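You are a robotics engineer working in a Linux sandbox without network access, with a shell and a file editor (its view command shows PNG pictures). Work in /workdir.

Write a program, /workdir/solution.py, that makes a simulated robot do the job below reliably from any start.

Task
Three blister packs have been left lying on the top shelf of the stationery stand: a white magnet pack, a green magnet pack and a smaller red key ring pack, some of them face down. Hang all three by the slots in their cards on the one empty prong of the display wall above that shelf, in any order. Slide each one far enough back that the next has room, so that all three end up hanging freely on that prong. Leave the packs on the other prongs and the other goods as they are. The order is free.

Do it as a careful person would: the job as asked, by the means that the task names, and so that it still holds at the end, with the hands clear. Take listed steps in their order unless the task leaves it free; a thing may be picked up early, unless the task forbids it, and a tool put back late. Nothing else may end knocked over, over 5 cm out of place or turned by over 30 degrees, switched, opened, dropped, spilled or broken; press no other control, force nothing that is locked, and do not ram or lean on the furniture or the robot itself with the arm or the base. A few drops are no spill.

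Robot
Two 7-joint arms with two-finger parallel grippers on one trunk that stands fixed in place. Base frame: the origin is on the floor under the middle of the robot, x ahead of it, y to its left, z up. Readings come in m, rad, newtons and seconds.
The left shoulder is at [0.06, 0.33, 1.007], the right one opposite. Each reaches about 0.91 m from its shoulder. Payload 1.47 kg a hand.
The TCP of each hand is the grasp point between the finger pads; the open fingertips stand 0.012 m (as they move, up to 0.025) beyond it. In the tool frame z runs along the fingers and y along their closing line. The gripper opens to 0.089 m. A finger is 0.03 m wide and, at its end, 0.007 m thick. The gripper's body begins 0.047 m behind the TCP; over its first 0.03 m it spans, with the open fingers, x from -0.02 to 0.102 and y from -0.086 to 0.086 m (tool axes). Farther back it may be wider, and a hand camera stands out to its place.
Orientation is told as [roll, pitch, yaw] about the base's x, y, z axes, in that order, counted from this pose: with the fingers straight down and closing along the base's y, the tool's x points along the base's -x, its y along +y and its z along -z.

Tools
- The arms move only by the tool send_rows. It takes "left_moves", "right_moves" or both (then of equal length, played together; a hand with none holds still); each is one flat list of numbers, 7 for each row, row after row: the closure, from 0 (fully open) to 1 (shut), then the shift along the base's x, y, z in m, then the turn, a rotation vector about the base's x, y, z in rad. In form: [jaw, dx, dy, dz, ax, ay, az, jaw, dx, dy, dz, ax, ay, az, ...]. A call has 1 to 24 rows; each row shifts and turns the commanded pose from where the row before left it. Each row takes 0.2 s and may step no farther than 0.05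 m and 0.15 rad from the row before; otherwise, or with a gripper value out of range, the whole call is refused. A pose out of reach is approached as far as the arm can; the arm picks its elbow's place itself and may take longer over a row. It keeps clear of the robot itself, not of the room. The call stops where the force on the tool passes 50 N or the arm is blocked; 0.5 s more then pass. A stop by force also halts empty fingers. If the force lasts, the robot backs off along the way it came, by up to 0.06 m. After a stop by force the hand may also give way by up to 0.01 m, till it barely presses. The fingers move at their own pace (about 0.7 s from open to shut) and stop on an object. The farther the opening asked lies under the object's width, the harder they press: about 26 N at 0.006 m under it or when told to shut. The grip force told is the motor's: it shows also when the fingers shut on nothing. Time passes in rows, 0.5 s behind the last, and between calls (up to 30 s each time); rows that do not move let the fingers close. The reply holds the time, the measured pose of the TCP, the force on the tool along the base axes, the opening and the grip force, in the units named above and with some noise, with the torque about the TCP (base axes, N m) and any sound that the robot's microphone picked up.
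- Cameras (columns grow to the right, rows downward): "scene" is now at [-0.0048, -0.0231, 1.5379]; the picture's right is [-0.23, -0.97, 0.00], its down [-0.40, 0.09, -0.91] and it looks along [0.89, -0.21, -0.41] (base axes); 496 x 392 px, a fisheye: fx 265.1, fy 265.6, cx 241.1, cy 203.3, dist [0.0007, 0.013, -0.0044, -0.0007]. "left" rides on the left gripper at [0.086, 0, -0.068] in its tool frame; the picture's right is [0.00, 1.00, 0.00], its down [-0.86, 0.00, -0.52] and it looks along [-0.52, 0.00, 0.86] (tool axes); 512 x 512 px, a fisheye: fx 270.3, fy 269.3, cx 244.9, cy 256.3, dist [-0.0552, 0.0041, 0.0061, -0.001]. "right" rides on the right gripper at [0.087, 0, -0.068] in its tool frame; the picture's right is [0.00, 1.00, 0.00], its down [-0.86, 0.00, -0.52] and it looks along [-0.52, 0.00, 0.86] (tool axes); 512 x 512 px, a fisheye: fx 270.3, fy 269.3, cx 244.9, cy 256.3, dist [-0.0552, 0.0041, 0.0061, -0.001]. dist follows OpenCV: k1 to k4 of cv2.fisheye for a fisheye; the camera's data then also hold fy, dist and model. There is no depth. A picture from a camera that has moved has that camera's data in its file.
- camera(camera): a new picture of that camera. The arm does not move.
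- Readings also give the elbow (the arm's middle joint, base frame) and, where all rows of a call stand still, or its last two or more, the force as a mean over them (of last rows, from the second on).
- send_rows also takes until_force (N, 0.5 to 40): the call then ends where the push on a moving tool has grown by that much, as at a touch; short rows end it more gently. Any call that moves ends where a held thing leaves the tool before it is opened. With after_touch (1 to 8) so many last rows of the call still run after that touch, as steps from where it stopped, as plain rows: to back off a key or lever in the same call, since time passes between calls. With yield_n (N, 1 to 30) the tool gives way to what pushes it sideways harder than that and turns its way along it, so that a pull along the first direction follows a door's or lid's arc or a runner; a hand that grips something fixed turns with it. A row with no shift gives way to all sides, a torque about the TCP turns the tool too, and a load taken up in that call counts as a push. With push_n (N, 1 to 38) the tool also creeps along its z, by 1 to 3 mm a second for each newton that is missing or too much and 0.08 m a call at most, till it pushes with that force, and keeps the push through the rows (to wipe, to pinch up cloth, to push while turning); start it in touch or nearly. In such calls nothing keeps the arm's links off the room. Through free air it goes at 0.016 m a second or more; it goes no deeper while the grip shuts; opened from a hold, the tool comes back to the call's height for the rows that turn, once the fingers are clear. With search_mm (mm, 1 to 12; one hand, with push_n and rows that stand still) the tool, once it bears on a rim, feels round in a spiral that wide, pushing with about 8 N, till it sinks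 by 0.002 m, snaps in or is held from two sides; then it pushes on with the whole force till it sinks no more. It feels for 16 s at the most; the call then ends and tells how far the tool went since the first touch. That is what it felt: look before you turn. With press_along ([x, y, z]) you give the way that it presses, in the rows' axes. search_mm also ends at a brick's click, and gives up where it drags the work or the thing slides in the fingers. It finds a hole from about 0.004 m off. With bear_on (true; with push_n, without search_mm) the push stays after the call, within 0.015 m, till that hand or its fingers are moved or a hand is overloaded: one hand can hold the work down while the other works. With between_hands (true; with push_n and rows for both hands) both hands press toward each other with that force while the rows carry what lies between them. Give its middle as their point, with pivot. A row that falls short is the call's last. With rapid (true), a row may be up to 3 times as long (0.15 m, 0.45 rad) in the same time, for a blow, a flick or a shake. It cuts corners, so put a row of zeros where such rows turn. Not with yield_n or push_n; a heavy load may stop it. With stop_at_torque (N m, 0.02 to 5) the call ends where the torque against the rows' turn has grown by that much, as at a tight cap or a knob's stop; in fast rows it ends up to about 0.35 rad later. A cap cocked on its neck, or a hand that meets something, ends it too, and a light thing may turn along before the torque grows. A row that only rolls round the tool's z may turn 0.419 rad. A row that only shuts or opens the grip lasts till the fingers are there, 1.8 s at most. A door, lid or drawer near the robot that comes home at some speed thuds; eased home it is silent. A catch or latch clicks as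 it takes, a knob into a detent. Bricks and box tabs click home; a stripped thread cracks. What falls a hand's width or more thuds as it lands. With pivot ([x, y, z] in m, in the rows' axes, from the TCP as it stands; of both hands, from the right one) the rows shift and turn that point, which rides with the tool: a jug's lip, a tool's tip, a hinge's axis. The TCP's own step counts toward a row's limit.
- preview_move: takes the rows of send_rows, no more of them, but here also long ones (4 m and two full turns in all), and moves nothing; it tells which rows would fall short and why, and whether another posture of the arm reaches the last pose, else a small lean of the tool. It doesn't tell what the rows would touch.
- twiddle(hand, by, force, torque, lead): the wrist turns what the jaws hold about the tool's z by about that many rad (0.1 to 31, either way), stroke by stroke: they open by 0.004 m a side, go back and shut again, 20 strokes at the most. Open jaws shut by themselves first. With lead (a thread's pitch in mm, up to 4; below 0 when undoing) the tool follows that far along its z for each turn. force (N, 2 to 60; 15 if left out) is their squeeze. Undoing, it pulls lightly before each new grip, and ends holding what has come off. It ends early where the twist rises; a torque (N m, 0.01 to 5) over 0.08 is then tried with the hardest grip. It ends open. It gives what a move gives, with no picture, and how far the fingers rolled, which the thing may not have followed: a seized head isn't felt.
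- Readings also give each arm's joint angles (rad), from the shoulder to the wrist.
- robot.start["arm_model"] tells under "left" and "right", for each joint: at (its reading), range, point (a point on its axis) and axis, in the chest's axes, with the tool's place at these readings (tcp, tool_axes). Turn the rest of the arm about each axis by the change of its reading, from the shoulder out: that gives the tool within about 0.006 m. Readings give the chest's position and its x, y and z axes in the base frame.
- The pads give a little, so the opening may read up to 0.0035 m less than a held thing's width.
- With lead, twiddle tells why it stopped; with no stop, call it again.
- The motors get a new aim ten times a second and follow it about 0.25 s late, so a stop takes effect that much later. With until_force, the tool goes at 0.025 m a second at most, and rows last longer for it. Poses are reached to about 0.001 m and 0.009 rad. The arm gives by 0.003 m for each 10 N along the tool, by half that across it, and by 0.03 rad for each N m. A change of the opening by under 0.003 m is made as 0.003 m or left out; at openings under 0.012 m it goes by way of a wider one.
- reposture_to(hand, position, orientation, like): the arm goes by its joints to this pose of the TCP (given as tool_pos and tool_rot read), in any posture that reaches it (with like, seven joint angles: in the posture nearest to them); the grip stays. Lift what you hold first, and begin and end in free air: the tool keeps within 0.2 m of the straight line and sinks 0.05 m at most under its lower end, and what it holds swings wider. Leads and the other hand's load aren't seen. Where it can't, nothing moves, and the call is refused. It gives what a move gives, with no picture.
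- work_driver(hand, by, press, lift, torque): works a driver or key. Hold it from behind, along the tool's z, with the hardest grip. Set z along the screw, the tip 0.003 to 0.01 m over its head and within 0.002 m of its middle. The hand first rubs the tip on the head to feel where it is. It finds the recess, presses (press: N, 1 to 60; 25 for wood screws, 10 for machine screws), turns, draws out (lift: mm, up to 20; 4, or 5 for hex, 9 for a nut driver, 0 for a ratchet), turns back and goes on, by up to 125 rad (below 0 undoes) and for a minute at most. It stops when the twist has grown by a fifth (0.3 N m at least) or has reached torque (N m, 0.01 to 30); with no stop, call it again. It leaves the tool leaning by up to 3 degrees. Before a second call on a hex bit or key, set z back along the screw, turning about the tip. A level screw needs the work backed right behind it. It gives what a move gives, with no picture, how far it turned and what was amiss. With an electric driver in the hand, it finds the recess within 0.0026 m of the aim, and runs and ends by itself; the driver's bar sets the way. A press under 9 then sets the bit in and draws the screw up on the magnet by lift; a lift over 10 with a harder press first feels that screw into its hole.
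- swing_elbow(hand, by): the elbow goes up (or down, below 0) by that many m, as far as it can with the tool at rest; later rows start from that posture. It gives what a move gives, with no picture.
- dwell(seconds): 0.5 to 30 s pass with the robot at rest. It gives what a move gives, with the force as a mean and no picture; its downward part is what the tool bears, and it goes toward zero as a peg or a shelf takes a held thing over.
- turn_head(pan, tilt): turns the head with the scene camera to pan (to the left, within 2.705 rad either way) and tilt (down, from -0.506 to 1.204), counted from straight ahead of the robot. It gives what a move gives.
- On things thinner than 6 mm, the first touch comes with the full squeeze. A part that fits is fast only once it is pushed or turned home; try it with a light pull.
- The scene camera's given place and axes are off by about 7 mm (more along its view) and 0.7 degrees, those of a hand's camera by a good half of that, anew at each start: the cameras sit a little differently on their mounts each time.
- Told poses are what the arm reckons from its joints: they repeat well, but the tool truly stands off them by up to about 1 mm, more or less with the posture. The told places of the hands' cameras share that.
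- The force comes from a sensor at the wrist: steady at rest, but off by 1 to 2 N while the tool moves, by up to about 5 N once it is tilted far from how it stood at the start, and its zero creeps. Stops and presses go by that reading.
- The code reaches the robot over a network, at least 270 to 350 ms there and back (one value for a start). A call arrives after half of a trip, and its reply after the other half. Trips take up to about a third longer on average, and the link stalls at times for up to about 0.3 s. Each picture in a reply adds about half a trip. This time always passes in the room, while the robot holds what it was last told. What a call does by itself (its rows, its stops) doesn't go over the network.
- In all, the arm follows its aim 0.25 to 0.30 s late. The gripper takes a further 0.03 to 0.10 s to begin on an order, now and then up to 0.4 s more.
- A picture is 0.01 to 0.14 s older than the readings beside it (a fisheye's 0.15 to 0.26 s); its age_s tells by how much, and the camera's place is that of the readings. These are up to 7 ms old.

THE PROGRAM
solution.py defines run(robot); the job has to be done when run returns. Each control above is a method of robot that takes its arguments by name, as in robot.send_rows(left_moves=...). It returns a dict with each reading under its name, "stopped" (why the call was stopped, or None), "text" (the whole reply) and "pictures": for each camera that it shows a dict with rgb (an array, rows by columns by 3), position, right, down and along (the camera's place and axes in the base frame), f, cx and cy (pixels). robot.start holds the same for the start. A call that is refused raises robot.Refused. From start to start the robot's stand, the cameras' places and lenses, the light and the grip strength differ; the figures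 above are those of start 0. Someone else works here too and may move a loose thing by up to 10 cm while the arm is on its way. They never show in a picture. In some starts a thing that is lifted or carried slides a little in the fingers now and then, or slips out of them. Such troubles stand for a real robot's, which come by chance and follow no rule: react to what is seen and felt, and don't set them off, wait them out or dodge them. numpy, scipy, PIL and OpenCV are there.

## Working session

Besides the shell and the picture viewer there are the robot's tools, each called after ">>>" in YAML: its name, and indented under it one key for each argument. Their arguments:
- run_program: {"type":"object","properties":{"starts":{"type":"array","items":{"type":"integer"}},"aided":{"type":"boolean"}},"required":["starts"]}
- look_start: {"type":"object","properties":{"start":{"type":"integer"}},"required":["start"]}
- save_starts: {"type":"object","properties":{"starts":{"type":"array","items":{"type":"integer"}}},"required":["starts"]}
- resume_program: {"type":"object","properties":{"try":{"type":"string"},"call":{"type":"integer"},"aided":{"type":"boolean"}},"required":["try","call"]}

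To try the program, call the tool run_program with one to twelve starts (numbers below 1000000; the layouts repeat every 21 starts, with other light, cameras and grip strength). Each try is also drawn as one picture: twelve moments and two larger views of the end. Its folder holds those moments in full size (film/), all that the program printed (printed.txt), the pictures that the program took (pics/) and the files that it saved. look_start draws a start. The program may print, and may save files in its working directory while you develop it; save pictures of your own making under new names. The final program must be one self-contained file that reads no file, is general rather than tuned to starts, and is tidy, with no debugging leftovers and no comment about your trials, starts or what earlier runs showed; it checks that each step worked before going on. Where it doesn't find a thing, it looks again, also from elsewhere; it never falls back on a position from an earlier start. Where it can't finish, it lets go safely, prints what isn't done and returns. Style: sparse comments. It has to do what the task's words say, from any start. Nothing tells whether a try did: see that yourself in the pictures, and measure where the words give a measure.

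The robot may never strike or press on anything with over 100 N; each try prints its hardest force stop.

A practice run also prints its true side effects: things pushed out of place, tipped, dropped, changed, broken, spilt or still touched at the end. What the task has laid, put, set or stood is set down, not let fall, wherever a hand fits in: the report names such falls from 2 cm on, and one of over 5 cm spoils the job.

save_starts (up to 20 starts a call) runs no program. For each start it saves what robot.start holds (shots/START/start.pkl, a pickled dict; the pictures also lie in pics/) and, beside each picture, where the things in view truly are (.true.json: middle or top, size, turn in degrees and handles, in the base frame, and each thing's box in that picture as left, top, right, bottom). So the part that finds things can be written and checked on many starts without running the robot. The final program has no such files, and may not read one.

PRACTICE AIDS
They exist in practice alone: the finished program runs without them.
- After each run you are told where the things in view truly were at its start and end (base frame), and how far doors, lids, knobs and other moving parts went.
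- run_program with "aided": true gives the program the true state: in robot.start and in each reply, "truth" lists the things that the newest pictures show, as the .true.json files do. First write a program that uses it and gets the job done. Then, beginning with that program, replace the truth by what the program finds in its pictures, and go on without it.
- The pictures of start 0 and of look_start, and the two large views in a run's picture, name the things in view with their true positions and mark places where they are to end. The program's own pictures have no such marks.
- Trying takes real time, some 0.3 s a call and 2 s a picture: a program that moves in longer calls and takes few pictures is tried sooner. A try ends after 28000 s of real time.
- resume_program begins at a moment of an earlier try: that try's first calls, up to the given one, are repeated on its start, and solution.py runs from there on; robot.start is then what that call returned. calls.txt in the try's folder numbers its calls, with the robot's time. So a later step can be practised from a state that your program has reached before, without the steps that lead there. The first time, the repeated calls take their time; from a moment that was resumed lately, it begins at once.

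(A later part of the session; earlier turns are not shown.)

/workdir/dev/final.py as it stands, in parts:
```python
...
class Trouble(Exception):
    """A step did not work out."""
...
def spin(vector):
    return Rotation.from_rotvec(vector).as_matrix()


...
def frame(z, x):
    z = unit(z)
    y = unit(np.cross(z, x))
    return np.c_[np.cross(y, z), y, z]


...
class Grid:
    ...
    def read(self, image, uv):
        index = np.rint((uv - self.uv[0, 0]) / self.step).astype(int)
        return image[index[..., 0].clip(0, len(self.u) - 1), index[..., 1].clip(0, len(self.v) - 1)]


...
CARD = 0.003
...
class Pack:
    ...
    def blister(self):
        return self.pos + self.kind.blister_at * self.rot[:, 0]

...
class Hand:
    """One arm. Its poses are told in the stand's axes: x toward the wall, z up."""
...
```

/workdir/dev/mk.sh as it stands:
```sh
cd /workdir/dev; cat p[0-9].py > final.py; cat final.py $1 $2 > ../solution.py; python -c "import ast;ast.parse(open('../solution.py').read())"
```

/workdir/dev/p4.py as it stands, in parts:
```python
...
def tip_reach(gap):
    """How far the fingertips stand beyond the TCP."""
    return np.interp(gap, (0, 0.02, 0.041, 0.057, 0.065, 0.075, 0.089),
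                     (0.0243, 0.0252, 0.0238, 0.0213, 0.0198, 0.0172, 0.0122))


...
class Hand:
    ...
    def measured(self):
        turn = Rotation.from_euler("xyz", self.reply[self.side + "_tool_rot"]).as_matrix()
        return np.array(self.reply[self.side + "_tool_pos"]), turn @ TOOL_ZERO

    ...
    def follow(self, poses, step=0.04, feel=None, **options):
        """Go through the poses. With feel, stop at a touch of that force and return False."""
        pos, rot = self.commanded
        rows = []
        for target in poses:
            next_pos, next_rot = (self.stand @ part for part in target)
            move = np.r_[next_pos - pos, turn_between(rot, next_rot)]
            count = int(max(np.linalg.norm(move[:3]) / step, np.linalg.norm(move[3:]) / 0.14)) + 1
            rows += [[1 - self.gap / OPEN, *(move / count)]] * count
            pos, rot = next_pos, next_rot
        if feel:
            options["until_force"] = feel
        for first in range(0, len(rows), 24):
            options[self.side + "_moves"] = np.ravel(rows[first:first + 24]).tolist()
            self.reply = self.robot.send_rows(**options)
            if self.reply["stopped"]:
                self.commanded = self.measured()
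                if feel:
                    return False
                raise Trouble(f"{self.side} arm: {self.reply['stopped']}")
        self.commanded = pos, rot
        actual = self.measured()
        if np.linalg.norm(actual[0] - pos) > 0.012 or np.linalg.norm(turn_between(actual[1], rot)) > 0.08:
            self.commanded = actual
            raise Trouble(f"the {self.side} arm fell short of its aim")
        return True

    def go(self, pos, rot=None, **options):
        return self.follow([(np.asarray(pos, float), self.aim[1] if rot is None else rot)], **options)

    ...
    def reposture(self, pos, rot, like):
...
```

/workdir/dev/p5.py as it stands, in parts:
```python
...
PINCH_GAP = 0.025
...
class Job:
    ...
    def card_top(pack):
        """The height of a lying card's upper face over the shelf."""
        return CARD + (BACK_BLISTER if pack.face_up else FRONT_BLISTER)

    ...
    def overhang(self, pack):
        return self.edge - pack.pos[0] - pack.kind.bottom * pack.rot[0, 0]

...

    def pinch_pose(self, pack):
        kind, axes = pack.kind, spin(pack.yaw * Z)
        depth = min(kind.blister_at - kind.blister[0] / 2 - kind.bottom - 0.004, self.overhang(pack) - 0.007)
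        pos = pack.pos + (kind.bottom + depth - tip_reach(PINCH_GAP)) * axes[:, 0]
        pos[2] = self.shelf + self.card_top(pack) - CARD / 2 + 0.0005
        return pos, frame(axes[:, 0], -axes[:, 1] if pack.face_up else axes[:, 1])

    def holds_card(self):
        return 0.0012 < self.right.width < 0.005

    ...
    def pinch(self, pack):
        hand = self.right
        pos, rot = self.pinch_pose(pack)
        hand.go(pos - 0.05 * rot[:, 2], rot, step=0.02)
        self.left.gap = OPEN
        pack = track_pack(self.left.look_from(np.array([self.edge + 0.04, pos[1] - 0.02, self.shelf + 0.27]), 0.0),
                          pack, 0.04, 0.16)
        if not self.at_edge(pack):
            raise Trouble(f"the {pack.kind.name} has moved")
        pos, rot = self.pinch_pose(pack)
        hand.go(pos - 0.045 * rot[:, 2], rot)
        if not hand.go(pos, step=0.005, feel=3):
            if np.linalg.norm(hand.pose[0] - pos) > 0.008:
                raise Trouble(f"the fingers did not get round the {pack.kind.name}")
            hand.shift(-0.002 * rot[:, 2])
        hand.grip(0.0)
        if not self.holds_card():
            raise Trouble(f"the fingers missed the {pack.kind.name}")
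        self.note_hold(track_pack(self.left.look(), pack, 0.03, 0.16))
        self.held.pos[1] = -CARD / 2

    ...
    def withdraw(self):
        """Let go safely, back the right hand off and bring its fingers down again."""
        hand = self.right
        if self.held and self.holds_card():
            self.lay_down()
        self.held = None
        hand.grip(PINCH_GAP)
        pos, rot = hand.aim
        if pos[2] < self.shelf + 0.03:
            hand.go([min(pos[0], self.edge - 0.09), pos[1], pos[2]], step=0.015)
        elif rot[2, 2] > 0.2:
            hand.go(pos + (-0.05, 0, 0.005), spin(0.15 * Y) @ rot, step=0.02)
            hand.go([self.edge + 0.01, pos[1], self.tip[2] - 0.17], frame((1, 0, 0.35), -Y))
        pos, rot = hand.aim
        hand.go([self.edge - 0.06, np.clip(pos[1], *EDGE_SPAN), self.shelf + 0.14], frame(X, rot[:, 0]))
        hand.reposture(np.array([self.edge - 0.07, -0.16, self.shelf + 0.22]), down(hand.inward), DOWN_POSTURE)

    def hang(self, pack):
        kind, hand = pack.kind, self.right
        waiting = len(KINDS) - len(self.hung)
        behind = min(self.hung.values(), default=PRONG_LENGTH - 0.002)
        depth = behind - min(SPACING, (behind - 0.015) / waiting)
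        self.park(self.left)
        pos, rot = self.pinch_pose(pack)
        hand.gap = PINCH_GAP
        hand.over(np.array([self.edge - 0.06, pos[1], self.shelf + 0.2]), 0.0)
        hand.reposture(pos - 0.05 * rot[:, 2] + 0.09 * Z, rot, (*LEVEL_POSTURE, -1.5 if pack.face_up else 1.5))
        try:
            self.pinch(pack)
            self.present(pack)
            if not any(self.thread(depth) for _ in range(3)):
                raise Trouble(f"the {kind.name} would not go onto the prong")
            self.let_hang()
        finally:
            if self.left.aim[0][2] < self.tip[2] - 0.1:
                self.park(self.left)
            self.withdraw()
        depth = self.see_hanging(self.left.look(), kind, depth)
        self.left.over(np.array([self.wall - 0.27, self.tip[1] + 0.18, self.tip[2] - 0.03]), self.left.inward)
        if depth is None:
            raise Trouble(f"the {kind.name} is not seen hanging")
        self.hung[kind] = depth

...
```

```bash
cd /workdir/runs/014_start0; ls | grep -v pkl; grep -n -A1 -B1 " 10[0-4]\.[0-9]" calls.txt | cut -c1-400 | head -20; sed -n '176,400p' log.txt | sed 's/ q \[.*\]//; s/STOP.*got/STOP/' | grep -v "^  view" | grep -v "^   l" | cut -c1-120
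```

```text
calls.txt
film
film.png
log.txt
pics
printed.txt
solution.py
60-60 99.1 s send_rows
61:61 102.0 s reposture_to
62:62 104.6 s send_rows
63-63 108.6 s send_rows
== slide green pos[554.1, -29.6, 790.3] yaw89.2 tilt1.9 up0 sup0.96 3 -0.013 -1.558 [ 0.461 -0.05 ]
   r 218.1  [519.4, -119.4, 976.4] e [0.1, 0.2, -3.7] [0.0, 2.0, -0.0] F [-0.1, -0.3, 0.2] w 0.0744 
   r 219.6  [553.8, -119.6, 886.5] e [0.8, -0.0, -3.6] [0.0, 2.0, 3.0] F [-0.1, -0.4, 0.3] w 0.0744 
track green pos[555.7, -29.2, 788.9] yaw89.1 tilt0.6 up0 sup1.00 d [0.4, -1.6, -1.4]
   r 221.3  [554.2, -119.3, 837.6] e [-0.0, -0.1, -3.4] [0.0, 2.0, 6.0] F [-0.1, 0.0, 0.2] w 0.0748 
   r 223.2  [554.7, -119.2, 814.8] e [0.5, -0.0, -3.2] [0.0, 2.0, 6.0] F [0.0, 0.2, 0.0] w 0.0744 
   r 225.0 STOP [555.0, -119.2, 805.7] e [0.0, 0.0, 0.0] [0.0, 0.0, 0.0] F [0.1, 0.2, 0.5] w 0.0748 
track green pos[556.7, -29.7, 788.8] yaw89.1 tilt0.1 up0 sup0.81 d [-0.4, -1.0, -0.1]
   r 226.6  [553.8, -118.9, 806.8] e [-1.2, 0.3, 0.2] [-0.0, -2.0, 0.0] F [0.2, 0.2, -0.2] w 0.0744 
   r 227.9  [555.5, -119.3, 808.4] e [0.5, -0.1, 1.8] [-0.0, -2.0, 0.0] F [0.2, -0.1, 2.5] w 0.0636 
   r 229.6  [555.4, -118.9, 809.2] e [0.4, 0.3, 2.6] [-0.0, -7.0, 0.0] F [-0.5, -1.0, 4.9] w 0.0612 
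   r 234.1  [461.7, -50.3, 809.2] e [0.5, -0.3, 2.6] [-3.0, -2.0, 0.0] F [0.7, -1.1, 5.3] w 0.0612 
track green pos[552.4, -48.7, 786.9] yaw-0.1 tilt0.7 up0 sup0.80 d [0.9, 0.9, -2.2]
   r 235.9  [433.9, -49.6, 809.4] e [1.3, 0.4, 2.8] [-3.0, -4.0, -2.0] F [1.7, -0.4, 4.6] w 0.0612 
track green pos[524.5, -48.0, 786.6] yaw0.1 tilt0.9 up0 sup0.83 d [-0.1, 0.1, -0.7]
   r 238.1  [432.7, -49.9, 809.2] e [0.1, 0.1, 2.6] [-4.0, -2.0, 0.0] F [0.1, -0.3, -0.1] w 0.0744 
   r 239.8  [431.4, -50.9, 929.9] e [-1.2, -0.9, 0.0] [-4.0, -2.0, 0.0] F [-0.2, -0.3, -0.2] w 0.0744 
track green pos[523.4, -47.7, 788.3] yaw0.0 tilt0.8 up0 sup1.00 d [-1.1, 0.3, 1.7]
== hang green pos[523.4, -47.7, 788.3] yaw0.0 tilt0.8 up0 sup1.00
   r 245.4  [350.1, -48.0, 980.4] e [-1.1, -0.2, 0.5] [-0.0, -5.0, -1.0] F [-0.2, -0.2, 0.1] w 0.0248 
   r 248.2  [324.3, -48.1, 876.9] e [0.0, -0.4, -0.5] [-2.0, 2.0, -0.0] F [-0.2, -1.2, -0.7] w 0.0248 
== pinch green pos[523.4, -47.7, 788.3] yaw0.0 tilt0.8 up0 sup1.00
   r 250.1  [323.8, -47.9, 796.7] e [-0.5, -0.2, 9.3] [-0.0, 2.0, -0.0] F [-0.2, -1.4, -0.7] w 0.0248 
track green pos[523.1, -47.7, 788.4] yaw-0.1 tilt0.6 up0 sup0.97 d [-0.3, -0.0, 0.0]
   r 255.3  [329.0, -47.6, 796.5] e [0.0, -0.4, 9.1] [-2.0, 2.0, 2.0] F [-0.1, -1.4, -0.7] w 0.0248 
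   r 258.0  [374.3, -47.0, 796.3] e [0.3, 0.3, 8.9] [-2.0, 2.0, 2.0] F [-0.3, -1.2, -0.8] w 0.0248 
   r 259.4  [374.0, -47.1, 796.2] e [0.0, 0.2, 8.8] [-2.0, 2.0, 2.0] F [-0.3, -1.3, -0.8] w 0.0029 
track green pos[527.5, -49.2, 786.2] yaw-0.3 tilt0.4 up0 sup0.81 d [4.4, -1.4, -2.1]
held [-2.1, -9.7, 153.5] ang -0.3 slot-tip [-88.8, -50.4, -455.6] shelf 779.9
== present green pos[523.4, -47.7, 788.3] yaw0.0 tilt0.8 up0 sup1.00
   r 266.5  [373.8, -47.7, 816.0] e [-0.2, -0.4, 8.6] [-2.0, 4.0, 3.0] F [0.0, -1.4, -1.1] w 0.0029 
   r 268.6  [441.1, -47.9, 949.2] e [-0.1, -0.5, 9.3] [-2.0, 2.0, 1.0] F [-0.4, -1.1, -1.2] w 0.0029 
   r 274.3  [441.6, -47.5, 948.7] e [0.3, -0.1, 8.8] [-3.0, -2.0, -3.0] F [-0.2, -1.5, -1.0] w 0.0029 
   r 277.1  [477.1, -0.1, 1189.0] e [-0.0, -0.1, 9.7] [-0.0, -0.0, 0.0] F [-0.6, -1.3, -1.3] w 0.0029 
== thread 0.053
track green pos[601.6, 0.4, 1270.4] yaw0.0 tilt32.7 up1 sup0.98 d [-4.7, -0.7, -0.3]
held [-1.3, -1.2, 148.8] ang -0.3 slot-tip [-13.8, -0.8, 28.9] shelf 779.9
   r 279.3  [489.8, 0.6, 1179.5] e [0.4, -0.1, 8.9] [-0.0, -0.0, 0.0] F [-0.7, -1.8, -1.4] w 0.0029 
track green pos[614.3, 0.9, 1261.1] yaw0.0 tilt32.7 up1 sup0.97 d [0.1, -0.2, 0.2]
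held [-1.1, -1.3, 148.9] ang -0.3 slot-tip [-1.1, -0.2, 19.6] shelf 779.9
   r 280.9  [489.7, 0.7, 1179.4] e [0.3, -0.2, 9.0] [-0.0, -0.0, 0.0] F [-0.7, -1.7, -1.4] w 0.0029 
track green pos[614.1, 1.0, 1261.1] yaw0.0 tilt32.7 up1 sup0.97 d [-0.1, -0.0, 0.1]
held [-1.1, -1.4, 148.8] ang -0.4 slot-tip [-1.3, -0.1, 19.5] shelf 779.9
   r 282.5  [489.6, 0.8, 1179.4] e [0.1, -0.1, 9.0] [-0.0, -0.0, 1.0] F [-0.5, -1.9, -1.4] w 0.0029 
track green pos[614.2, 1.0, 1261.1] yaw0.1 tilt32.7 up1 sup0.97 d [0.1, -0.1, -0.1]
held [-1.0, -1.4, 148.9] ang -0.4 slot-tip [-1.3, -0.1, 19.5] shelf 779.9
   r 284.1  [489.7, 0.7, 1179.4] e [0.4, -0.3, 9.0] [-0.0, -0.0, 1.0] F [-0.7, -1.9, -1.4] w 0.0029 
track green pos[614.1, 1.0, 1261.1] yaw0.0 tilt32.7 up1 sup0.97 d [-0.1, 0.1, 0.1]
held [-1.1, -1.4, 148.8] ang -0.4 slot-tip [-1.3, -0.1, 19.6] shelf 779.9
   r 286.0  [492.4, 0.9, 1171.2] e [-0.1, -0.0, 9.8] [-0.0, -0.0, 0.0] F [-0.5, -1.7, -1.4] w 0.0029 
   r 290.8 STOP [541.8, 1.1, 1122.4] e [0.0, 0.0, 0.0] [0.0, 0.0, 0.0] F [-2.7, -1.8, -1.3] w 0.0029 
track green pos[617.3, 1.3, 1250.5] yaw-0.2 tilt59.0 up1 sup0.96 d [-0.2, 0.3, 1.1]
held [-1.4, -2.5, 148.6] ang -0.4 slot-tip [2.3, 0.1, 9.4] shelf 779.9
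   r 294.8  [493.7, 1.1, 1159.9] e [0.5, 0.4, -0.7] [1.0, 8.0, -1.0] F [-0.7, -1.9, -1.3] w 0.0029 
   r 299.5  [548.2, 1.4, 1112.2] e [0.1, 0.6, -0.1] [1.0, 10.0, -1.0] F [-1.3, -1.8, -0.2] w 0.0029 
   r 302.1  [591.6, 1.2, 1111.9] e [-0.0, 0.5, -0.4] [1.0, 8.0, -1.0] F [-1.7, -2.1, 0.1] w 0.0029 
   r 303.5 STOP [591.3, 1.2, 1112.2] e [0.0, 0.0, 0.0] [0.0, 0.0, 0.0] F [-1.8, -2.0, -0.3] w 0.0029 
== let_hang
   r 304.7  [591.3, 1.2, 1112.1] e [0.0, -0.0, -0.1] [0.0, -0.0, -0.0] F [-0.8, -1.9, -1.3] w 0.0199 
   r 309.2  [634.4, 1.6, 1053.5] e [0.5, 0.4, -0.4] [-0.0, -0.0, 1.0] F [-0.8, -1.9, -1.4] w 0.0199 
== withdraw
   r 310.5  [634.4, 1.6, 1053.7] e [0.5, 0.4, -0.2] [0.0, -0.0, -0.0] F [-1.0, -2.0, -1.3] w 0.0248 
   r 311.9  [583.9, 1.3, 1058.2] e [-0.0, 0.1, -0.7] [-3.0, -2.0, 6.0] F [-1.1, -1.8, -1.2] w 0.0248 
   r 313.8  [421.6, 0.5, 1070.8] e [0.3, -0.8, 0.5] [3.0, -1.0, 2.0] F [-0.7, -1.6, -1.0] w 0.0248 
   r 315.9  [351.6, 1.0, 919.1] e [0.3, -0.2, -0.8] [0.0, -0.0, 2.0] F [-0.4, -1.4, -0.5] w 0.0248 
   r 318.9  [341.2, -160.0, 1000.1] e [-0.0, 0.0, 0.2] [4.0, -0.0, -5.0] F [-0.7, -0.3, 0.1] w 0.0248 
hanging green 53.5 53.3
   r 327.0  [488.9, -146.4, 1072.6] e [-0.3, 0.1, 0.3] [0.0, 2.0, -1.0] F [-0.5, -0.2, -0.3] w 0.0248 
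survey white pos[561.7, 159.8, 782.6] yaw-89.9 tilt0.7 up1 sup0.92
plan white 2.4
== slide white pos[561.7, 159.8, 782.6] yaw-89.9 tilt0.7 up1 sup0.92 1 0.002 1.569 [ 0.571 -0.04 ]
   r 333.8  [298.7, -359.4, 1109.8] e [-1.3, 0.6, -0.5] [2.0, -0.0, -1.0] F [-0.3, -0.4, -0.6] w 0.0248 
track white pos[559.2, 159.6, 785.5] yaw-90.0 tilt0.9 up1 sup1.00 d [0.1, -2.4, 3.0]
track white pos[558.5, 158.6, 785.0] yaw-89.8 tilt0.7 up1 sup0.76 d [1.0, -0.7, -0.5]
track white pos[662.3, -41.4, 783.5] yaw0.2 tilt0.4 up1 sup0.82 d [1.3, -1.7, -1.9]
track white pos[523.5, -41.1, 783.5] yaw0.2 tilt0.4 up1 sup0.81 d [-0.2, 0.6, -0.0]
track white pos[522.0, -39.0, 784.9] yaw0.1 tilt0.8 up1 sup0.98 d [-1.5, 2.1, 1.3]
== hang white pos[522.0, -39.0, 784.9] yaw0.1 tilt0.8 up1 sup0.98
   r 373.9  [350.8, -40.1, 980.5] e [-0.5, -0.9, 0.5] [2.0, -2.0, -3.0] F [-0.2, -0.1, -0.4] w 0.0248 
   r 377.6  [322.8, -39.5, 874.9] e [-0.1, -0.3, 0.4] [-0.0, 6.0, -0.0] F [-0.7, -1.3, -1.0] w 0.0248 
== pinch white pos[522.0, -39.0, 784.9] yaw0.1 tilt0.8 up1 sup0.98
   r 379.4  [323.2, -39.2, 784.3] e [0.3, 0.0, -0.2] [1.0, -1.0, -1.0] F [-0.6, -1.5, -0.7] w 0.0248 
track white pos[523.3, -39.0, 785.8] yaw0.3 tilt0.4 up1 sup0.98 d [1.3, 0.0, 1.0]
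   r 384.8  [328.7, -39.8, 784.3] e [-0.5, 0.0, -0.2] [0.0, -0.0, -4.0] F [-0.5, -1.3, -0.8] w 0.0248 
   r 387.4  [374.6, -40.0, 784.5] e [0.4, -0.4, 0.0] [0.0, -0.0, -4.0] F [-0.3, -1.5, -1.2] w 0.0248 
   r 388.7  [374.3, -39.9, 784.5] e [0.1, -0.3, 0.0] [-0.0, 2.0, -4.0] F [-0.3, -1.5, -1.1] w 0.0029 
track white pos[523.4, -39.0, 785.6] yaw0.2 tilt0.4 up1 sup0.95 d [0.1, -0.0, -0.2]
held [-0.9, -1.4, 149.1] ang -0.2 slot-tip [-92.8, -40.1, -456.1] shelf 780.0
== present white pos[522.0, -39.0, 784.9] yaw0.1 tilt0.8 up1 sup0.98
   r 395.4  [374.2, -39.6, 804.1] e [-0.0, 0.0, -0.4] [-0.0, 2.0, -4.0] F [-0.2, -1.6, -0.9] w 0.0029 
   r 397.4  [441.7, -40.5, 940.4] e [0.4, -0.8, 0.4] [-0.0, 2.0, 0.0] F [-0.2, -1.1, -1.0] w 0.0029 
   r 400.2  [481.3, 0.0, 1181.3] e [0.5, -0.8, -0.4] [-2.0, -3.0, -2.0] F [-0.9, -1.6, -1.7] w 0.0029 
== thread 0.028
track white pos[605.0, 0.1, 1263.2] yaw-0.2 tilt32.9 up1 sup0.93 d [-0.8, -0.3, 0.1]
held [-0.6, -1.6, 148.3] ang -0.1 slot-tip [-10.5, -1.1, 21.7] shelf 780.0
   r 402.4  [489.8, 0.6, 1170.0] e [-0.2, -0.1, -0.5] [1.0, -3.0, -3.0] F [-0.9, -1.7, -1.4] w 0.0029 
track white pos[613.7, 0.8, 1251.5] yaw-0.1 tilt32.9 up1 sup0.96 d [-0.0, 0.2, -0.5]
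held [-0.9, -1.1, 148.3] ang -0.2 slot-tip [-1.7, -0.4, 10.0] shelf 780.0
   r 404.4  [493.1, 0.9, 1161.7] e [0.4, 0.1, -0.3] [-2.0, -2.0, -2.0] F [-0.6, -1.6, -1.7] w 0.0029 
   r 409.1  [547.7, 1.4, 1113.5] e [0.5, 0.5, 0.2] [2.0, -1.0, 2.0] F [-0.7, -2.0, -1.7] w 0.0029 
   r 410.7  [565.8, 0.9, 1113.3] e [0.4, 0.1, -0.0] [-0.0, -1.0, 4.0] F [-1.0, -2.2, -1.9] w 0.0029 
   r 412.3 STOP [565.8, 0.5, 1110.2] e [0.0, 0.0, 0.0] [0.0, 0.0, 0.0] F [-0.9, -2.0, -1.1] w 0.0029 
== let_hang
   r 413.6  [565.8, 0.6, 1110.2] e [-0.0, 0.1, 0.0] [2.0, 0.0, 0.0] F [-1.0, -2.0, -1.4] w 0.0199 
   r 418.1  [607.4, 0.8, 1051.9] e [-0.7, 0.3, 0.4] [2.0, -2.0, -0.0] F [-0.8, -1.8, -1.5] w 0.0199 
== withdraw
   r 419.3  [607.5, 0.9, 1051.8] e [-0.6, 0.4, 0.3] [2.0, 0.0, 0.0] F [-1.0, -1.9, -1.5] w 0.0248 
   r 420.9  [557.3, 0.9, 1057.0] e [-0.8, 0.4, 0.5] [2.0, -2.0, -2.0] F [-0.5, -1.4, -1.5] w 0.0248 
   r 423.3  [422.3, 0.5, 1070.1] e [1.0, -0.0, -0.2] [-2.0, 3.0, -2.0] F [-0.7, -1.8, -1.3] w 0.0248 
   r 425.2  [351.6, 0.4, 919.8] e [0.3, -0.1, -0.2] [-4.0, -5.0, -3.0] F [-0.4, -1.3, -0.8] w 0.0248 
   r 428.9  [341.2, -159.9, 999.4] e [-0.0, 0.1, -0.6] [-3.0, 0.0, -0.0] F [-0.5, -0.1, -0.1] w 0.0248 
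hanging white 28.3 28.5
   r 437.1  [299.5, -359.9, 1110.0] e [-0.5, 0.1, -0.3] [-0.0, -2.0, -0.0] F [-0.1, -0.2, -0.4] w 0.0248 
real 902 cpu 31
```

```bash
cd /workdir/runs/014_start0; ls pics | wc -l; ls pics | head -8; grep -E "^   r (102.0|104.6|113.1|248.2|250.1|379.4|387.4|157.5|302.1|309.2|163.2|311.9) " log.txt | sed 's/e \[.*q/q/'; cd /workdir/dev; cat > x2.py <<'E'
def run(robot):
    h=Hand(robot,'right')
    p=robot.preview_move(right_moves=[.72,0,0,-.018,0,0,0]*6);print(p['text'][:900])
    o=robot.send_rows(right_moves=[.72,0,0,-.018,0,0,0]*5);print(o['text'][:1500]);print(list(o))
    o=robot.send_rows(right_moves=[.72,0,0,-.009,0,0,0]);print(o['text'][:300],o['right_tool_pos'])
    o=robot.send_rows(right_moves=[.72,0,0,-.005,0,0,0]);print(o['text'][:300],o['right_tool_pos'])
E
sh mk.sh dbg.py x2.py
```

```text
132
000_left.json
000_left.png
000_right.json
000_right.png
000_scene.json
000_scene.png
001_left.json
001_left.png
   r 102.0  [326.2, -119.8, 877.7] q [1.3, 0.2, 0.1, 2.9, -1.7, 1.6, 1.5] 
   r 104.6  [325.8, -121.2, 796.7] q [1.3, 0.6, 0.1, 2.7, -1.7, 1.7, 1.7] 
   r 113.1  [376.0, -121.2, 796.6] q [1.3, 0.6, 0.0, 2.7, -1.9, 1.6, 1.7] 
   r 157.5  [640.4, 3.2, 1154.4] q [0.9, 0.7, -0.2, 1.8, -2.6, 1.9, -1.9] 
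   r 163.2  [661.1, 3.8, 1112.4] q [0.8, 0.8, -0.2, 1.7, -2.6, 2.0, -1.9] 
   r 248.2  [324.3, -48.1, 876.9] q [1.3, 0.3, 0.2, 2.7, -1.7, 1.6, 1.4] 
   r 250.1  [323.8, -47.9, 796.7] q [1.4, 0.6, 0.1, 2.5, -1.7, 1.6, 1.6] 
   r 302.1  [591.6, 1.2, 1111.9] q [0.9, 0.7, -0.2, 2.0, -2.6, 2.1, -1.9] 
   r 309.2  [634.4, 1.6, 1053.5] q [0.9, 0.9, -0.2, 1.8, -2.5, 2.1, -1.8] 
   r 311.9  [583.9, 1.3, 1058.2] q [0.9, 0.7, -0.1, 2.0, -2.5, 2.1, -1.8] 
   r 379.4  [323.2, -39.2, 784.3] q [1.4, 0.7, 0.1, 2.5, -1.7, 1.6, -1.6] 
   r 387.4  [374.6, -40.0, 784.5] q [1.3, 0.7, 0.0, 2.5, -1.8, 1.6, -1.6] 
```

>>> resume_program:
  try: "014_start0"
  call: 61

```text
start 0: the program ran to its end; ended at 107 s after 4 calls; force stops 0; side effects: none; picture: runs/015_start0/film.png
truly, at the start (base frame, m): magnet pack middle [0.56, 0.23, 0.785], turned 180.0 degrees; empty shop hook top [0.67, 0.0, 1.24], turned -90.0 degrees; magnet pack middle [0.53, -0.108, 0.785], turned 180.0 degrees; key ring pack middle [0.53, -0.268, 0.785], turned 180.0 degrees; twine pack middle [0.649, 0.162, 1.402], turned -90.0 degrees; padlock pack middle [0.649, 0.0, 1.402], turned -90.0 degrees; eraser pack middle [0.649, -0.163, 1.402], turned -90.0 degrees; binder clip pack middle [0.649, 0.162, 1.162], turned -90.0 degrees; padlock pack middle [0.679, 0.0, 1.402], turned -90.0 degrees; key tag pack middle [0.649, -0.163, 1.162], turned -90.0 degrees; binder clip pack middle [0.679, 0.162, 1.162], turned -90.0 degrees; twine pack middle [0.648, -0.325, 1.402], turned -90.0 degrees; eraser pack middle [0.649, 0.325, 1.402], turned -90.0 degrees; binder clip pack middle [0.648, -0.325, 1.162], turned -90.0 degrees; key tag pack middle [0.649, 0.325, 1.162], turned -90.0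 degrees
truly, at the end (base frame, m): magnet pack middle [0.56, 0.23, 0.785], turned 180.0 degrees; empty shop hook top [0.67, 0.0, 1.24], turned -90.0 degrees; magnet pack middle [0.601, -0.104, 0.785], turned 179.0 degrees; key ring pack middle [0.437, -0.121, 0.785], turned 90.0 degrees; envelope box middle [0.497, -0.231, 0.61], turned -89.0 degrees; sticky notes middle [0.474, -0.396, 0.795], turned -87.0 degrees; sticky notes middle [0.474, -0.396, 0.805], turned -87.0 degrees; sticky notes middle [0.474, -0.396, 0.785], turned -87.0 degrees; envelope box middle [0.496, -0.231, 0.51], turned -90.0 degrees; key tag pack middle [0.649, 0.325, 1.162], turned -90.0 degrees; sticky notes middle [0.475, 0.363, 0.795], turned -93.0 degrees; sticky notes middle [0.474, 0.267, 0.805], turned -86.0 degrees; sticky notes middle [0.475, 0.363, 0.785], turned -93.0 degrees; sticky notes middle [0.474, 0.267, 0.795], turned -86.0 degrees; magnet pack middle [0.649, 0.487, 1.162], turned -90.0 degrees; sticky notes middle [0.475, 0.459, 0.795], turned -93.0 degrees
right hand would fall short: row 5, 6 (row 5: the arm would meet the robot's body; short by 0.009 m and 0.0 rad; no clear posture reaches the last pose from here; it does with the tool turned by [0.0, 0.262, 0.0] rad about the base axes)
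time: 104.9
left_tool_pos: [0.3012, 0.3589, 1.111]
left_tool_rot: [0.002, 0.002, 1.564]
left_wrist_force: [0.0, -0.2, 0.1]
left_wrist_torque: [0.03, 0.0, 0.0]
left_width: 0.0888
left_grasp_force: 0.0
left_joint angles: [-0.082, -0.777, -0.023, 2.265, -0.014, 1.653, -1.677]
left_elbow: [-0.1071, 0.3171, 1.2529]
right_tool_pos: [0.3258, -0.1217, 0.7965]
right_tool_rot: [1.573, -0.003, -1.569]
right_wrist_force: [-0.1, -1.4, -0.6]
right_wrist_torque: [-0.11, -0.03, 0.23]
right_width: 0.0244
right_grasp_force: 0.1
right_joint angles: [1.349, 0.592, 0.117, 2.733, -1.686, 1.658, 1.738]
right_elbow: [0.1001, -0.1269, 1.2209]
right hand out of reach, approached as far as the arm can: row 5 (row 5: the arm would meet the robot's body; short by 0.009 m and 0.0 rad)
right joints allow a turn about the tool's z of: [1.222, 0.0]
chest position: [0.0, -0.0001, 1.007]
chest axes: [[1.0, 0.0, 0.0], [0.0, 1.0, 0.0], [0.0, 0.0, 1.0]]
head pan, tilt: [-0.234, 0.419]
['stopped', 'text', 'time', 'left_tool_pos', 'left_tool_rot', 'left_wrist_force', 'left_wrist_torque', 'left_width', 'left_grasp_force', 'left_joint angles', 'left_elbow', 'right_tool_pos', 'right_tool_rot', 'right_wrist_force', 'right_wrist_torque', 'right_width', 'right_grasp_force', 'right_joint angles', 'right_elbow', 'right hand out of reach, approached as far as the arm can', "right joints allow a turn about the tool's z of", 'chest position', 'chest axes', 'head pan, tilt', 'pictures']
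time: 106.0
left_tool_pos: [0.3012, 0.3589, 1.111]
left_tool_rot: [0.002, 0.002, 1.564]
left_wrist_force: [0.0, 0.0, 0.1]
left_wrist_torque: [0.01, 0.0, 0.0]
left_width: 0.0888
left_grasp_force: 0.0
left_joint angles: [-0.082, -0.777, -0.023, 2.265, -0.014, 1.653, -1.677]
left_elbow: [-0.1071, 0.317 [0.3258, -0.1217, 0.7965]
time: 107.0
left_tool_pos: [0.3012, 0.3589, 1.111]
left_tool_rot: [0.002, 0.002, 1.564]
left_wrist_force: [0.0, -0.1, 0.1]
left_wrist_torque: [0.02, 0.0, 0.0]
left_width: 0.0888
left_grasp_force: 0.1
left_joint angles: [-0.082, -0.777, -0.023, 2.265, -0.014, 1.653, -1.677]
left_elbow: [-0.1071, 0.31 [0.3258, -0.1217, 0.7965]
```

```bash
cd /workdir/dev; cat > x2.py <<'E'
import re
def run(robot):
    h=Hand(robot,'right');p0,R=h.pose
    for dy in (0,.1):
      for x in (.326,.35,.375,.40):
        out=[]
        for t in (0,.03,.06,.1):
            p=robot.preview_move(right_moves=[.72,x-p0[0],dy,-.05,0,t,0]+[.72,0,0,-.005,0,0,0]*14)['text']
            m=re.search(r'row (\d+)',p)
            out.append(round(p0[2]-.05-.005*(int(m.group(1))-2),3) if m else None)
        print(dy,x,*out)
    print(p[:200])
E
sh mk.sh dbg.py x2.py
```

```text
(no output)
```

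>>> resume_program:
  try: "014_start0"
  call: 61

```text
start 0: the program ran to its end; ended at 113 s after 32 calls; force stops 0; side effects: none; picture: runs/016_start0/film.png
truly, at the start (base frame, m): magnet pack middle [0.56, 0.23, 0.785], turned 180.0 degrees; empty shop hook top [0.67, 0.0, 1.24], turned -90.0 degrees; magnet pack middle [0.53, -0.108, 0.785], turned 180.0 degrees; key ring pack middle [0.53, -0.268, 0.785], turned 180.0 degrees; twine pack middle [0.649, 0.162, 1.402], turned -90.0 degrees; padlock pack middle [0.649, 0.0, 1.402], turned -90.0 degrees; eraser pack middle [0.649, -0.163, 1.402], turned -90.0 degrees; binder clip pack middle [0.649, 0.162, 1.162], turned -90.0 degrees; padlock pack middle [0.679, 0.0, 1.402], turned -90.0 degrees; key tag pack middle [0.649, -0.163, 1.162], turned -90.0 degrees; binder clip pack middle [0.679, 0.162, 1.162], turned -90.0 degrees; twine pack middle [0.648, -0.325, 1.402], turned -90.0 degrees; eraser pack middle [0.649, 0.325, 1.402], turned -90.0 degrees; binder clip pack middle [0.648, -0.325, 1.162], turned -90.0 degrees; key tag pack middle [0.649, 0.325, 1.162], turned -90.0 degrees
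truly, at the end (base frame, m): magnet pack middle [0.56, 0.23, 0.785], turned 180.0 degrees; empty shop hook top [0.67, 0.0, 1.24], turned -90.0 degrees; magnet pack middle [0.601, -0.104, 0.785], turned 179.0 degrees; key ring pack middle [0.437, -0.121, 0.785], turned 90.0 degrees; sticky notes middle [0.474, -0.396, 0.805], turned -87.0 degrees; envelope box middle [0.497, -0.231, 0.61], turned -89.0 degrees; key tag pack middle [0.649, 0.325, 1.162], turned -90.0 degrees; sticky notes middle [0.475, 0.363, 0.795], turned -93.0 degrees; sticky notes middle [0.474, 0.267, 0.805], turned -86.0 degrees; sticky notes middle [0.475, 0.363, 0.785], turned -93.0 degrees; sticky notes middle [0.474, 0.267, 0.795], turned -86.0 degrees; magnet pack middle [0.649, 0.487, 1.162], turned -90.0 degrees; sticky notes middle [0.475, 0.459, 0.795], turned -93.0 degrees; sticky notes middle [0.474, 0.267, 0.785], turned -86.0 degrees; sticky notes middle [0.475, 0.459, 0.785], turned -93.0 degrees; binder clip pack middle [0.649, 0.162, 1.162], turned -90.0 degrees
0 0.326 0.798 0.793 0.788 0.778
0 0.35 0.783 0.778 0.768 0.763
0 0.375 0.783 0.773 0.768 None
0 0.4 0.783 0.773 0.768 None
0.1 0.326 0.798 0.793 0.788 0.778
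0.1 0.35 0.783 0.778 0.768 0.763
0.1 0.375 0.783 0.773 0.768 None
0.1 0.4 0.783 0.773 0.768 None
every row is in reach
```

```bash
cd /workdir/dev; python - <<'E'
s=open('p4.py').read()
a=s.index("            if self.reply[\"stopped\"]:\n                self.commanded = self.measured()");b=s.index("    def go(self")
s=s[:a]+'''            short = "out of reach" in self.reply["text"]
            if self.reply["stopped"] or short:
                self.commanded = self.measured()
                if feel and not short:
                    return False
                raise Trouble(f"{self.side} arm: {self.reply['stopped'] or 'out of reach'}")
        astray = np.linalg.norm(self.measured()[0] - pos) > 0.008
        self.commanded = self.measured() if astray or "push_n" in options else (pos, rot)
        return True

'''+s[b:]
open('p4.py','w').write(s)
s=open('p5.py').read()
a=s.index("    def pinch_pose");b=s.index("    def holds_card")
s=s[:a]+'''    def pinch_pose(self, pack, back=0.0):
        """The pose round the card's overhanging end, or so far before it, tilted to clear the robot's base."""
        kind, axes = pack.kind, spin(pack.yaw * Z)
        depth = min(kind.blister_at - kind.blister[0] / 2 - kind.bottom - 0.004, self.overhang(pack) - 0.007)
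        tips = pack.pos + (kind.bottom + depth - back) * axes[:, 0]
        tips[2] = self.shelf + self.card_top(pack) - CARD / 2 + 0.001
        tilt = 2 * back + (0.0 if pack.face_up else 0.025)
        rot = axes @ spin(tilt * Y) @ frame(X, -Y if pack.face_up else Y)
        return tips - tip_reach(PINCH_GAP) * rot[:, 2], rot

'''+s[b:]
s=s.replace('''        pos, rot = self.pinch_pose(pack)
        hand.go(pos - 0.05 * rot[:, 2], rot, step=0.02)
''','''        pos, rot = self.pinch_pose(pack, 0.05)
        hand.go(pos, rot, step=0.02)
''')
s=s.replace('''        pos, rot = self.pinch_pose(pack)
        hand.go(pos - 0.045 * rot[:, 2], rot)
        if not hand.go(pos, step=0.005, feel=3):''','''        hand.go(*self.pinch_pose(pack, 0.045))
        pos, rot = self.pinch_pose(pack)
        if not hand.go(pos, rot, step=0.005, feel=3):''')
s=s.replace('''        pos, rot = self.pinch_pose(pack)
        hand.gap = PINCH_GAP''','''        pos, rot = self.pinch_pose(pack, 0.05)
        hand.gap = PINCH_GAP''')
s=s.replace("hand.reposture(pos - 0.05 * rot[:, 2] + 0.09 * Z, rot,","hand.reposture(pos + 0.09 * Z, rot,")
s=s.replace('''            hand.go([min(pos[0], self.edge - 0.09), pos[1], pos[2]], step=0.015)''','''            hand.go([min(pos[0], self.edge - 0.09), pos[1], pos[2] + 0.003], spin(0.1 * Y) @ rot, step=0.015)''')
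open('p5.py','w').write(s)
E
cat > lg.sh <<'E'
# usage: lg.sh run [from] [to]
sed -n "${2:-1},${3:-9999}p" /workdir/runs/$1/log.txt | sed 's/ q \[.*\]//; s/STOP.*got/STOP/; s/, /,/g' | cut -c1-130
E
cat > sm.sh <<'E'
# short story of a run
for r in "$@"; do echo "--- $r"; grep -nE "^(==|!!|hanging|real|survey)|HEARD" /workdir/runs/$r/log.txt | grep -vE "== (pinch|present|let_hang|withdraw)" | sed 's/, /,/g; s/ e \[.*HEARD/ HEARD/' | cut -c1-125; done
E
sh mk.sh dbg.py
```

```text
(no output)
```

>>> run_program:
  starts: [3,4,9,12,14]

```text
start 3: the program ran to its end; ended at 424 s after 231 calls; force stops 0; side effects: none; picture: runs/017_start3/film.png
truly, at the start (base frame, m): magnet pack middle [0.56, 0.231, 0.785], turned -180.0 degrees; empty shop hook top [0.67, 0.0, 1.24], turned -90.0 degrees; magnet pack middle [0.53, -0.108, 0.785], turned -180.0 degrees; key ring pack middle [0.53, -0.268, 0.785], turned -180.0 degrees; twine pack middle [0.649, 0.162, 1.402], turned -90.0 degrees; padlock pack middle [0.649, 0.0, 1.402], turned -90.0 degrees; eraser pack middle [0.649, -0.162, 1.402], turned -90.0 degrees; binder clip pack middle [0.649, 0.162, 1.162], turned -90.0 degrees; key tag pack middle [0.649, -0.162, 1.162], turned -90.0 degrees; binder clip pack middle [0.679, 0.162, 1.162], turned -90.0 degrees; twine pack middle [0.649, -0.325, 1.402], turned -90.0 degrees; eraser pack middle [0.649, 0.325, 1.402], turned -90.0 degrees; binder clip pack middle [0.649, -0.325, 1.162], turned -90.0 degrees; key tag pack middle [0.649, 0.325, 1.162], turned -90.0 degrees
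truly, at the end (base frame, m): magnet pack middle [0.642, 0.0, 1.162], turned -90.0 degrees; empty shop hook top [0.67, 0.0, 1.24], turned -90.0 degrees; magnet pack middle [0.691, 0.001, 1.162], turned -90.0 degrees; key ring pack middle [0.667, 0.001, 1.192], turned -91.0 degrees; key tag pack middle [0.649, 0.325, 1.162], turned -90.0 degrees; sticky notes middle [0.474, -0.396, 0.805], turned -87.0 degrees; sticky notes middle [0.475, 0.363, 0.795], turned -93.0 degrees; binder clip pack middle [0.649, -0.325, 1.162], turned -90.0 degrees; sticky notes middle [0.474, 0.267, 0.805], turned -86.0 degrees; sticky notes middle [0.474, -0.396, 0.795], turned -87.0 degrees; sticky notes middle [0.475, 0.363, 0.785], turned -93.0 degrees; sticky notes middle [0.474, 0.267, 0.795], turned -86.0 degrees; sticky notes middle [0.474, -0.396, 0.785], turned -87.0 degrees; sticky notes middle [0.474, 0.459, 0.795], turned -93.0 degrees; magnet pack middle [0.649, 0.488, 1.162], turned -90.0 degrees; sticky notes middle [0.474, 0.267, 0.785], turned -86.0 degrees
Trying again: the green magnet pack is not where it should be
The green magnet pack hangs on the prong.
The white magnet pack hangs on the prong.
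The red key ring pack hangs on the prong.

start 4: the program ran to its end; ended at 419 s after 214 calls; force stops 0; side effects: none; picture: runs/017_start4/film.png
truly, at the start (base frame, m): magnet pack middle [0.56, 0.28, 0.785], turned 180.0 degrees; empty shop hook top [0.67, 0.05, 1.24], turned -90.0 degrees; magnet pack middle [0.53, -0.058, 0.785], turned 180.0 degrees; key ring pack middle [0.53, -0.218, 0.785], turned 180.0 degrees; eraser pack middle [0.649, -0.113, 1.402], turned -90.0 degrees; padlock pack middle [0.649, 0.05, 1.402], turned -90.0 degrees; twine pack middle [0.649, 0.212, 1.402], turned -90.0 degrees; key tag pack middle [0.649, -0.113, 1.162], turned -90.0 degrees; twine pack middle [0.648, -0.275, 1.402], turned -90.0 degrees; binder clip pack middle [0.649, 0.212, 1.162], turned -90.0 degrees; padlock pack middle [0.679, 0.05, 1.402], turned -90.0 degrees; binder clip pack middle [0.648, -0.275, 1.162], turned -90.0 degrees; binder clip pack middle [0.679, 0.212, 1.162], turned -90.0 degrees; eraser pack middle [0.649, 0.375, 1.402], turned -90.0 degrees; binder clip pack middle [0.678, -0.275, 1.162], turned -90.0 degrees
truly, at the end (base frame, m): magnet pack middle [0.641, 0.05, 1.162], turned -91.0 degrees; empty shop hook top [0.67, 0.05, 1.24], turned -90.0 degrees; magnet pack middle [0.666, 0.05, 1.162], turned -90.0 degrees; key ring pack middle [0.691, 0.049, 1.192], turned -90.0 degrees; key tag pack middle [0.649, 0.375, 1.162], turned -90.0 degrees; sticky notes middle [0.474, -0.346, 0.805], turned -87.0 degrees; sticky notes middle [0.474, 0.317, 0.805], turned -86.0 degrees; sticky notes middle [0.474, -0.346, 0.795], turned -87.0 degrees; sticky notes middle [0.474, 0.317, 0.795], turned -86.0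 degrees; magnet pack middle [0.648, -0.438, 1.162], turned -90.0 degrees; sticky notes middle [0.475, 0.413, 0.795], turned -93.0 degrees; binder clip pack middle [0.648, -0.275, 1.162], turned -90.0 degrees; sticky notes middle [0.474, -0.346, 0.785], turned -87.0 degrees; sticky notes middle [0.474, 0.317, 0.785], turned -86.0 degrees; sticky notes middle [0.475, 0.413, 0.785], turned -93.0 degrees; binder clip pack middle [0.649, 0.212, 1.162], turned -90.0 degrees
Trying again: the green magnet pack is not where it should be
The green magnet pack hangs on the prong.
The white magnet pack hangs on the prong.
The red key ring pack hangs on the prong.

start 9: the program ran to its end; ended at 485 s after 254 calls; force stops 1, the hardest at 50 N; side effects: none; picture: runs/017_start9/film.png
truly, at the start (base frame, m): magnet pack middle [0.61, 0.23, 0.785], turned 180.0 degrees; empty shop hook top [0.72, 0.0, 1.24], turned -90.0 degrees; magnet pack middle [0.58, -0.108, 0.785], turned 180.0 degrees; key ring pack middle [0.58, -0.268, 0.785], turned 180.0 degrees; twine pack middle [0.699, 0.162, 1.402], turned -90.0 degrees; eraser pack middle [0.699, -0.163, 1.402], turned -90.0 degrees; padlock pack middle [0.699, 0.0, 1.402], turned -90.0 degrees; binder clip pack middle [0.699, 0.162, 1.162], turned -90.0 degrees; key tag pack middle [0.699, -0.163, 1.162], turned -90.0 degrees
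truly, at the end (base frame, m): magnet pack middle [0.714, 0.0, 1.162], turned -89.0 degrees; empty shop hook top [0.72, 0.0, 1.24], turned -90.0 degrees; magnet pack middle [0.74, 0.0, 1.162], turned -89.0 degrees; key ring pack middle [0.69, 0.001, 1.192], turned -90.0 degrees; sticky notes middle [0.524, -0.396, 0.805], turned -87.0 degrees; sticky notes middle [0.524, -0.396, 0.795], turned -87.0 degrees; sticky notes middle [0.525, 0.363, 0.795], turned -93.0 degrees; sticky notes middle [0.524, 0.267, 0.805], turned -86.0 degrees; sticky notes middle [0.524, -0.396, 0.785], turned -87.0 degrees; sticky notes middle [0.525, 0.363, 0.785], turned -93.0 degrees; sticky notes middle [0.524, 0.267, 0.795], turned -86.0 degrees; sticky notes middle [0.525, 0.459, 0.795], turned -93.0 degrees; binder clip pack middle [0.698, -0.325, 1.162], turned -90.0 degrees; sticky notes middle [0.524, 0.267, 0.785], turned -86.0 degrees; key tag pack middle [0.699, 0.325, 1.162], turned -90.0 degrees; sticky notes middle [0.525, 0.459, 0.785], turned -93.0 degrees
Trying again: the fingers missed the blister of the green magnet pack
Trying again: the red key ring pack is not where it should be
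Trying again: left arm: stopped in row 1 (left hand): the force on the tool passed its limit at 50 N (the readings are from after the stop); the commanded pose is now the measured one
The green magnet pack hangs on the prong.
The white magnet pack hangs on the prong.
The red key ring pack hangs on the prong.

start 12: the program ran to its end; ended at 417 s after 225 calls; force stops 0; side effects: none; picture: runs/017_start12/film.png
truly, at the start (base frame, m): magnet pack middle [0.56, 0.28, 0.785], turned 180.0 degrees; empty shop hook top [0.67, 0.05, 1.24], turned -90.0 degrees; magnet pack middle [0.53, -0.058, 0.785], turned 180.0 degrees; key ring pack middle [0.53, -0.218, 0.785], turned 180.0 degrees; eraser pack middle [0.649, -0.113, 1.402], turned -90.0 degrees; twine pack middle [0.649, 0.212, 1.402], turned -90.0 degrees; key tag pack middle [0.649, -0.113, 1.162], turned -90.0 degrees; padlock pack middle [0.649, 0.05, 1.402], turned -90.0 degrees; twine pack middle [0.648, -0.275, 1.402], turned -90.0 degrees; binder clip pack middle [0.649, 0.212, 1.162], turned -90.0 degrees; padlock pack middle [0.679, 0.05, 1.402], turned -90.0 degrees; binder clip pack middle [0.648, -0.275, 1.162], turned -90.0 degrees; binder clip pack middle [0.679, 0.212, 1.162], turned -90.0 degrees; eraser pack middle [0.649, 0.375, 1.402], turned -90.0 degrees; binder clip pack middle [0.678, -0.275, 1.162], turned -90.0 degrees
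truly, at the end (base frame, m): magnet pack middle [0.641, 0.049, 1.162], turned -90.0 degrees; empty shop hook top [0.67, 0.05, 1.24], turned -90.0 degrees; magnet pack middle [0.691, 0.051, 1.162], turned -90.0 degrees; key ring pack middle [0.667, 0.049, 1.192], turned -90.0 degrees; sticky notes middle [0.474, -0.346, 0.805], turned -87.0 degrees; key tag pack middle [0.649, 0.375, 1.162], turned -90.0 degrees; sticky notes middle [0.474, 0.317, 0.805], turned -86.0 degrees; sticky notes middle [0.474, -0.346, 0.795], turned -87.0 degrees; magnet pack middle [0.648, -0.438, 1.162], turned -90.0 degrees; sticky notes middle [0.474, 0.317, 0.795], turned -86.0 degrees; sticky notes middle [0.475, 0.413, 0.795], turned -93.0 degrees; binder clip pack middle [0.648, -0.275, 1.162], turned -90.0 degrees; sticky notes middle [0.474, -0.346, 0.785], turned -87.0 degrees; sticky notes middle [0.474, 0.317, 0.785], turned -86.0 degrees; sticky notes middle [0.475, 0.413, 0.785], turned -93.0 degrees; binder clip pack middle [0.649, 0.212, 1.162], turned -90.0 degrees
Trying again: the green magnet pack is not where it should be
The green magnet pack hangs on the prong.
The white magnet pack hangs on the prong.
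The red key ring pack hangs on the prong.

start 14: the program ran to its end; ended at 452 s after 234 calls; force stops 0; side effects: none; picture: runs/017_start14/film.png
truly, at the start (base frame, m): magnet pack middle [0.61, 0.23, 0.785], turned 180.0 degrees; empty shop hook top [0.72, 0.0, 1.24], turned -90.0 degrees; magnet pack middle [0.58, -0.108, 0.785], turned 180.0 degrees; key ring pack middle [0.58, -0.268, 0.785], turned 180.0 degrees; twine pack middle [0.699, 0.162, 1.402], turned -90.0 degrees; padlock pack middle [0.699, 0.0, 1.402], turned -90.0 degrees; eraser pack middle [0.699, -0.163, 1.402], turned -90.0 degrees; binder clip pack middle [0.699, 0.162, 1.162], turned -90.0 degrees; key tag pack middle [0.699, -0.163, 1.162], turned -90.0 degrees
truly, at the end (base frame, m): magnet pack middle [0.693, 0.0, 1.162], turned -90.0 degrees; empty shop hook top [0.72, 0.0, 1.24], turned -90.0 degrees; magnet pack middle [0.742, -0.001, 1.162], turned -90.0 degrees; key ring pack middle [0.717, 0.0, 1.192], turned -90.0 degrees; sticky notes middle [0.524, -0.396, 0.805], turned -87.0 degrees; sticky notes middle [0.525, 0.363, 0.795], turned -93.0 degrees; sticky notes middle [0.524, 0.267, 0.805], turned -86.0 degrees; sticky notes middle [0.524, -0.396, 0.795], turned -87.0 degrees; sticky notes middle [0.525, 0.363, 0.785], turned -93.0 degrees; sticky notes middle [0.524, 0.267, 0.795], turned -86.0 degrees; sticky notes middle [0.524, -0.396, 0.785], turned -87.0 degrees; sticky notes middle [0.525, 0.459, 0.795], turned -93.0 degrees; key tag pack middle [0.699, 0.325, 1.162], turned -90.0 degrees; sticky notes middle [0.524, 0.267, 0.785], turned -86.0 degrees; binder clip pack middle [0.698, -0.325, 1.162], turned -90.0 degrees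; sticky notes middle [0.525, 0.459, 0.785], turned -93.0 degrees
Trying again: the green magnet pack is not where it should be
The green magnet pack hangs on the prong.
The white magnet pack hangs on the prong.
The red key ring pack hangs on the prong.
```

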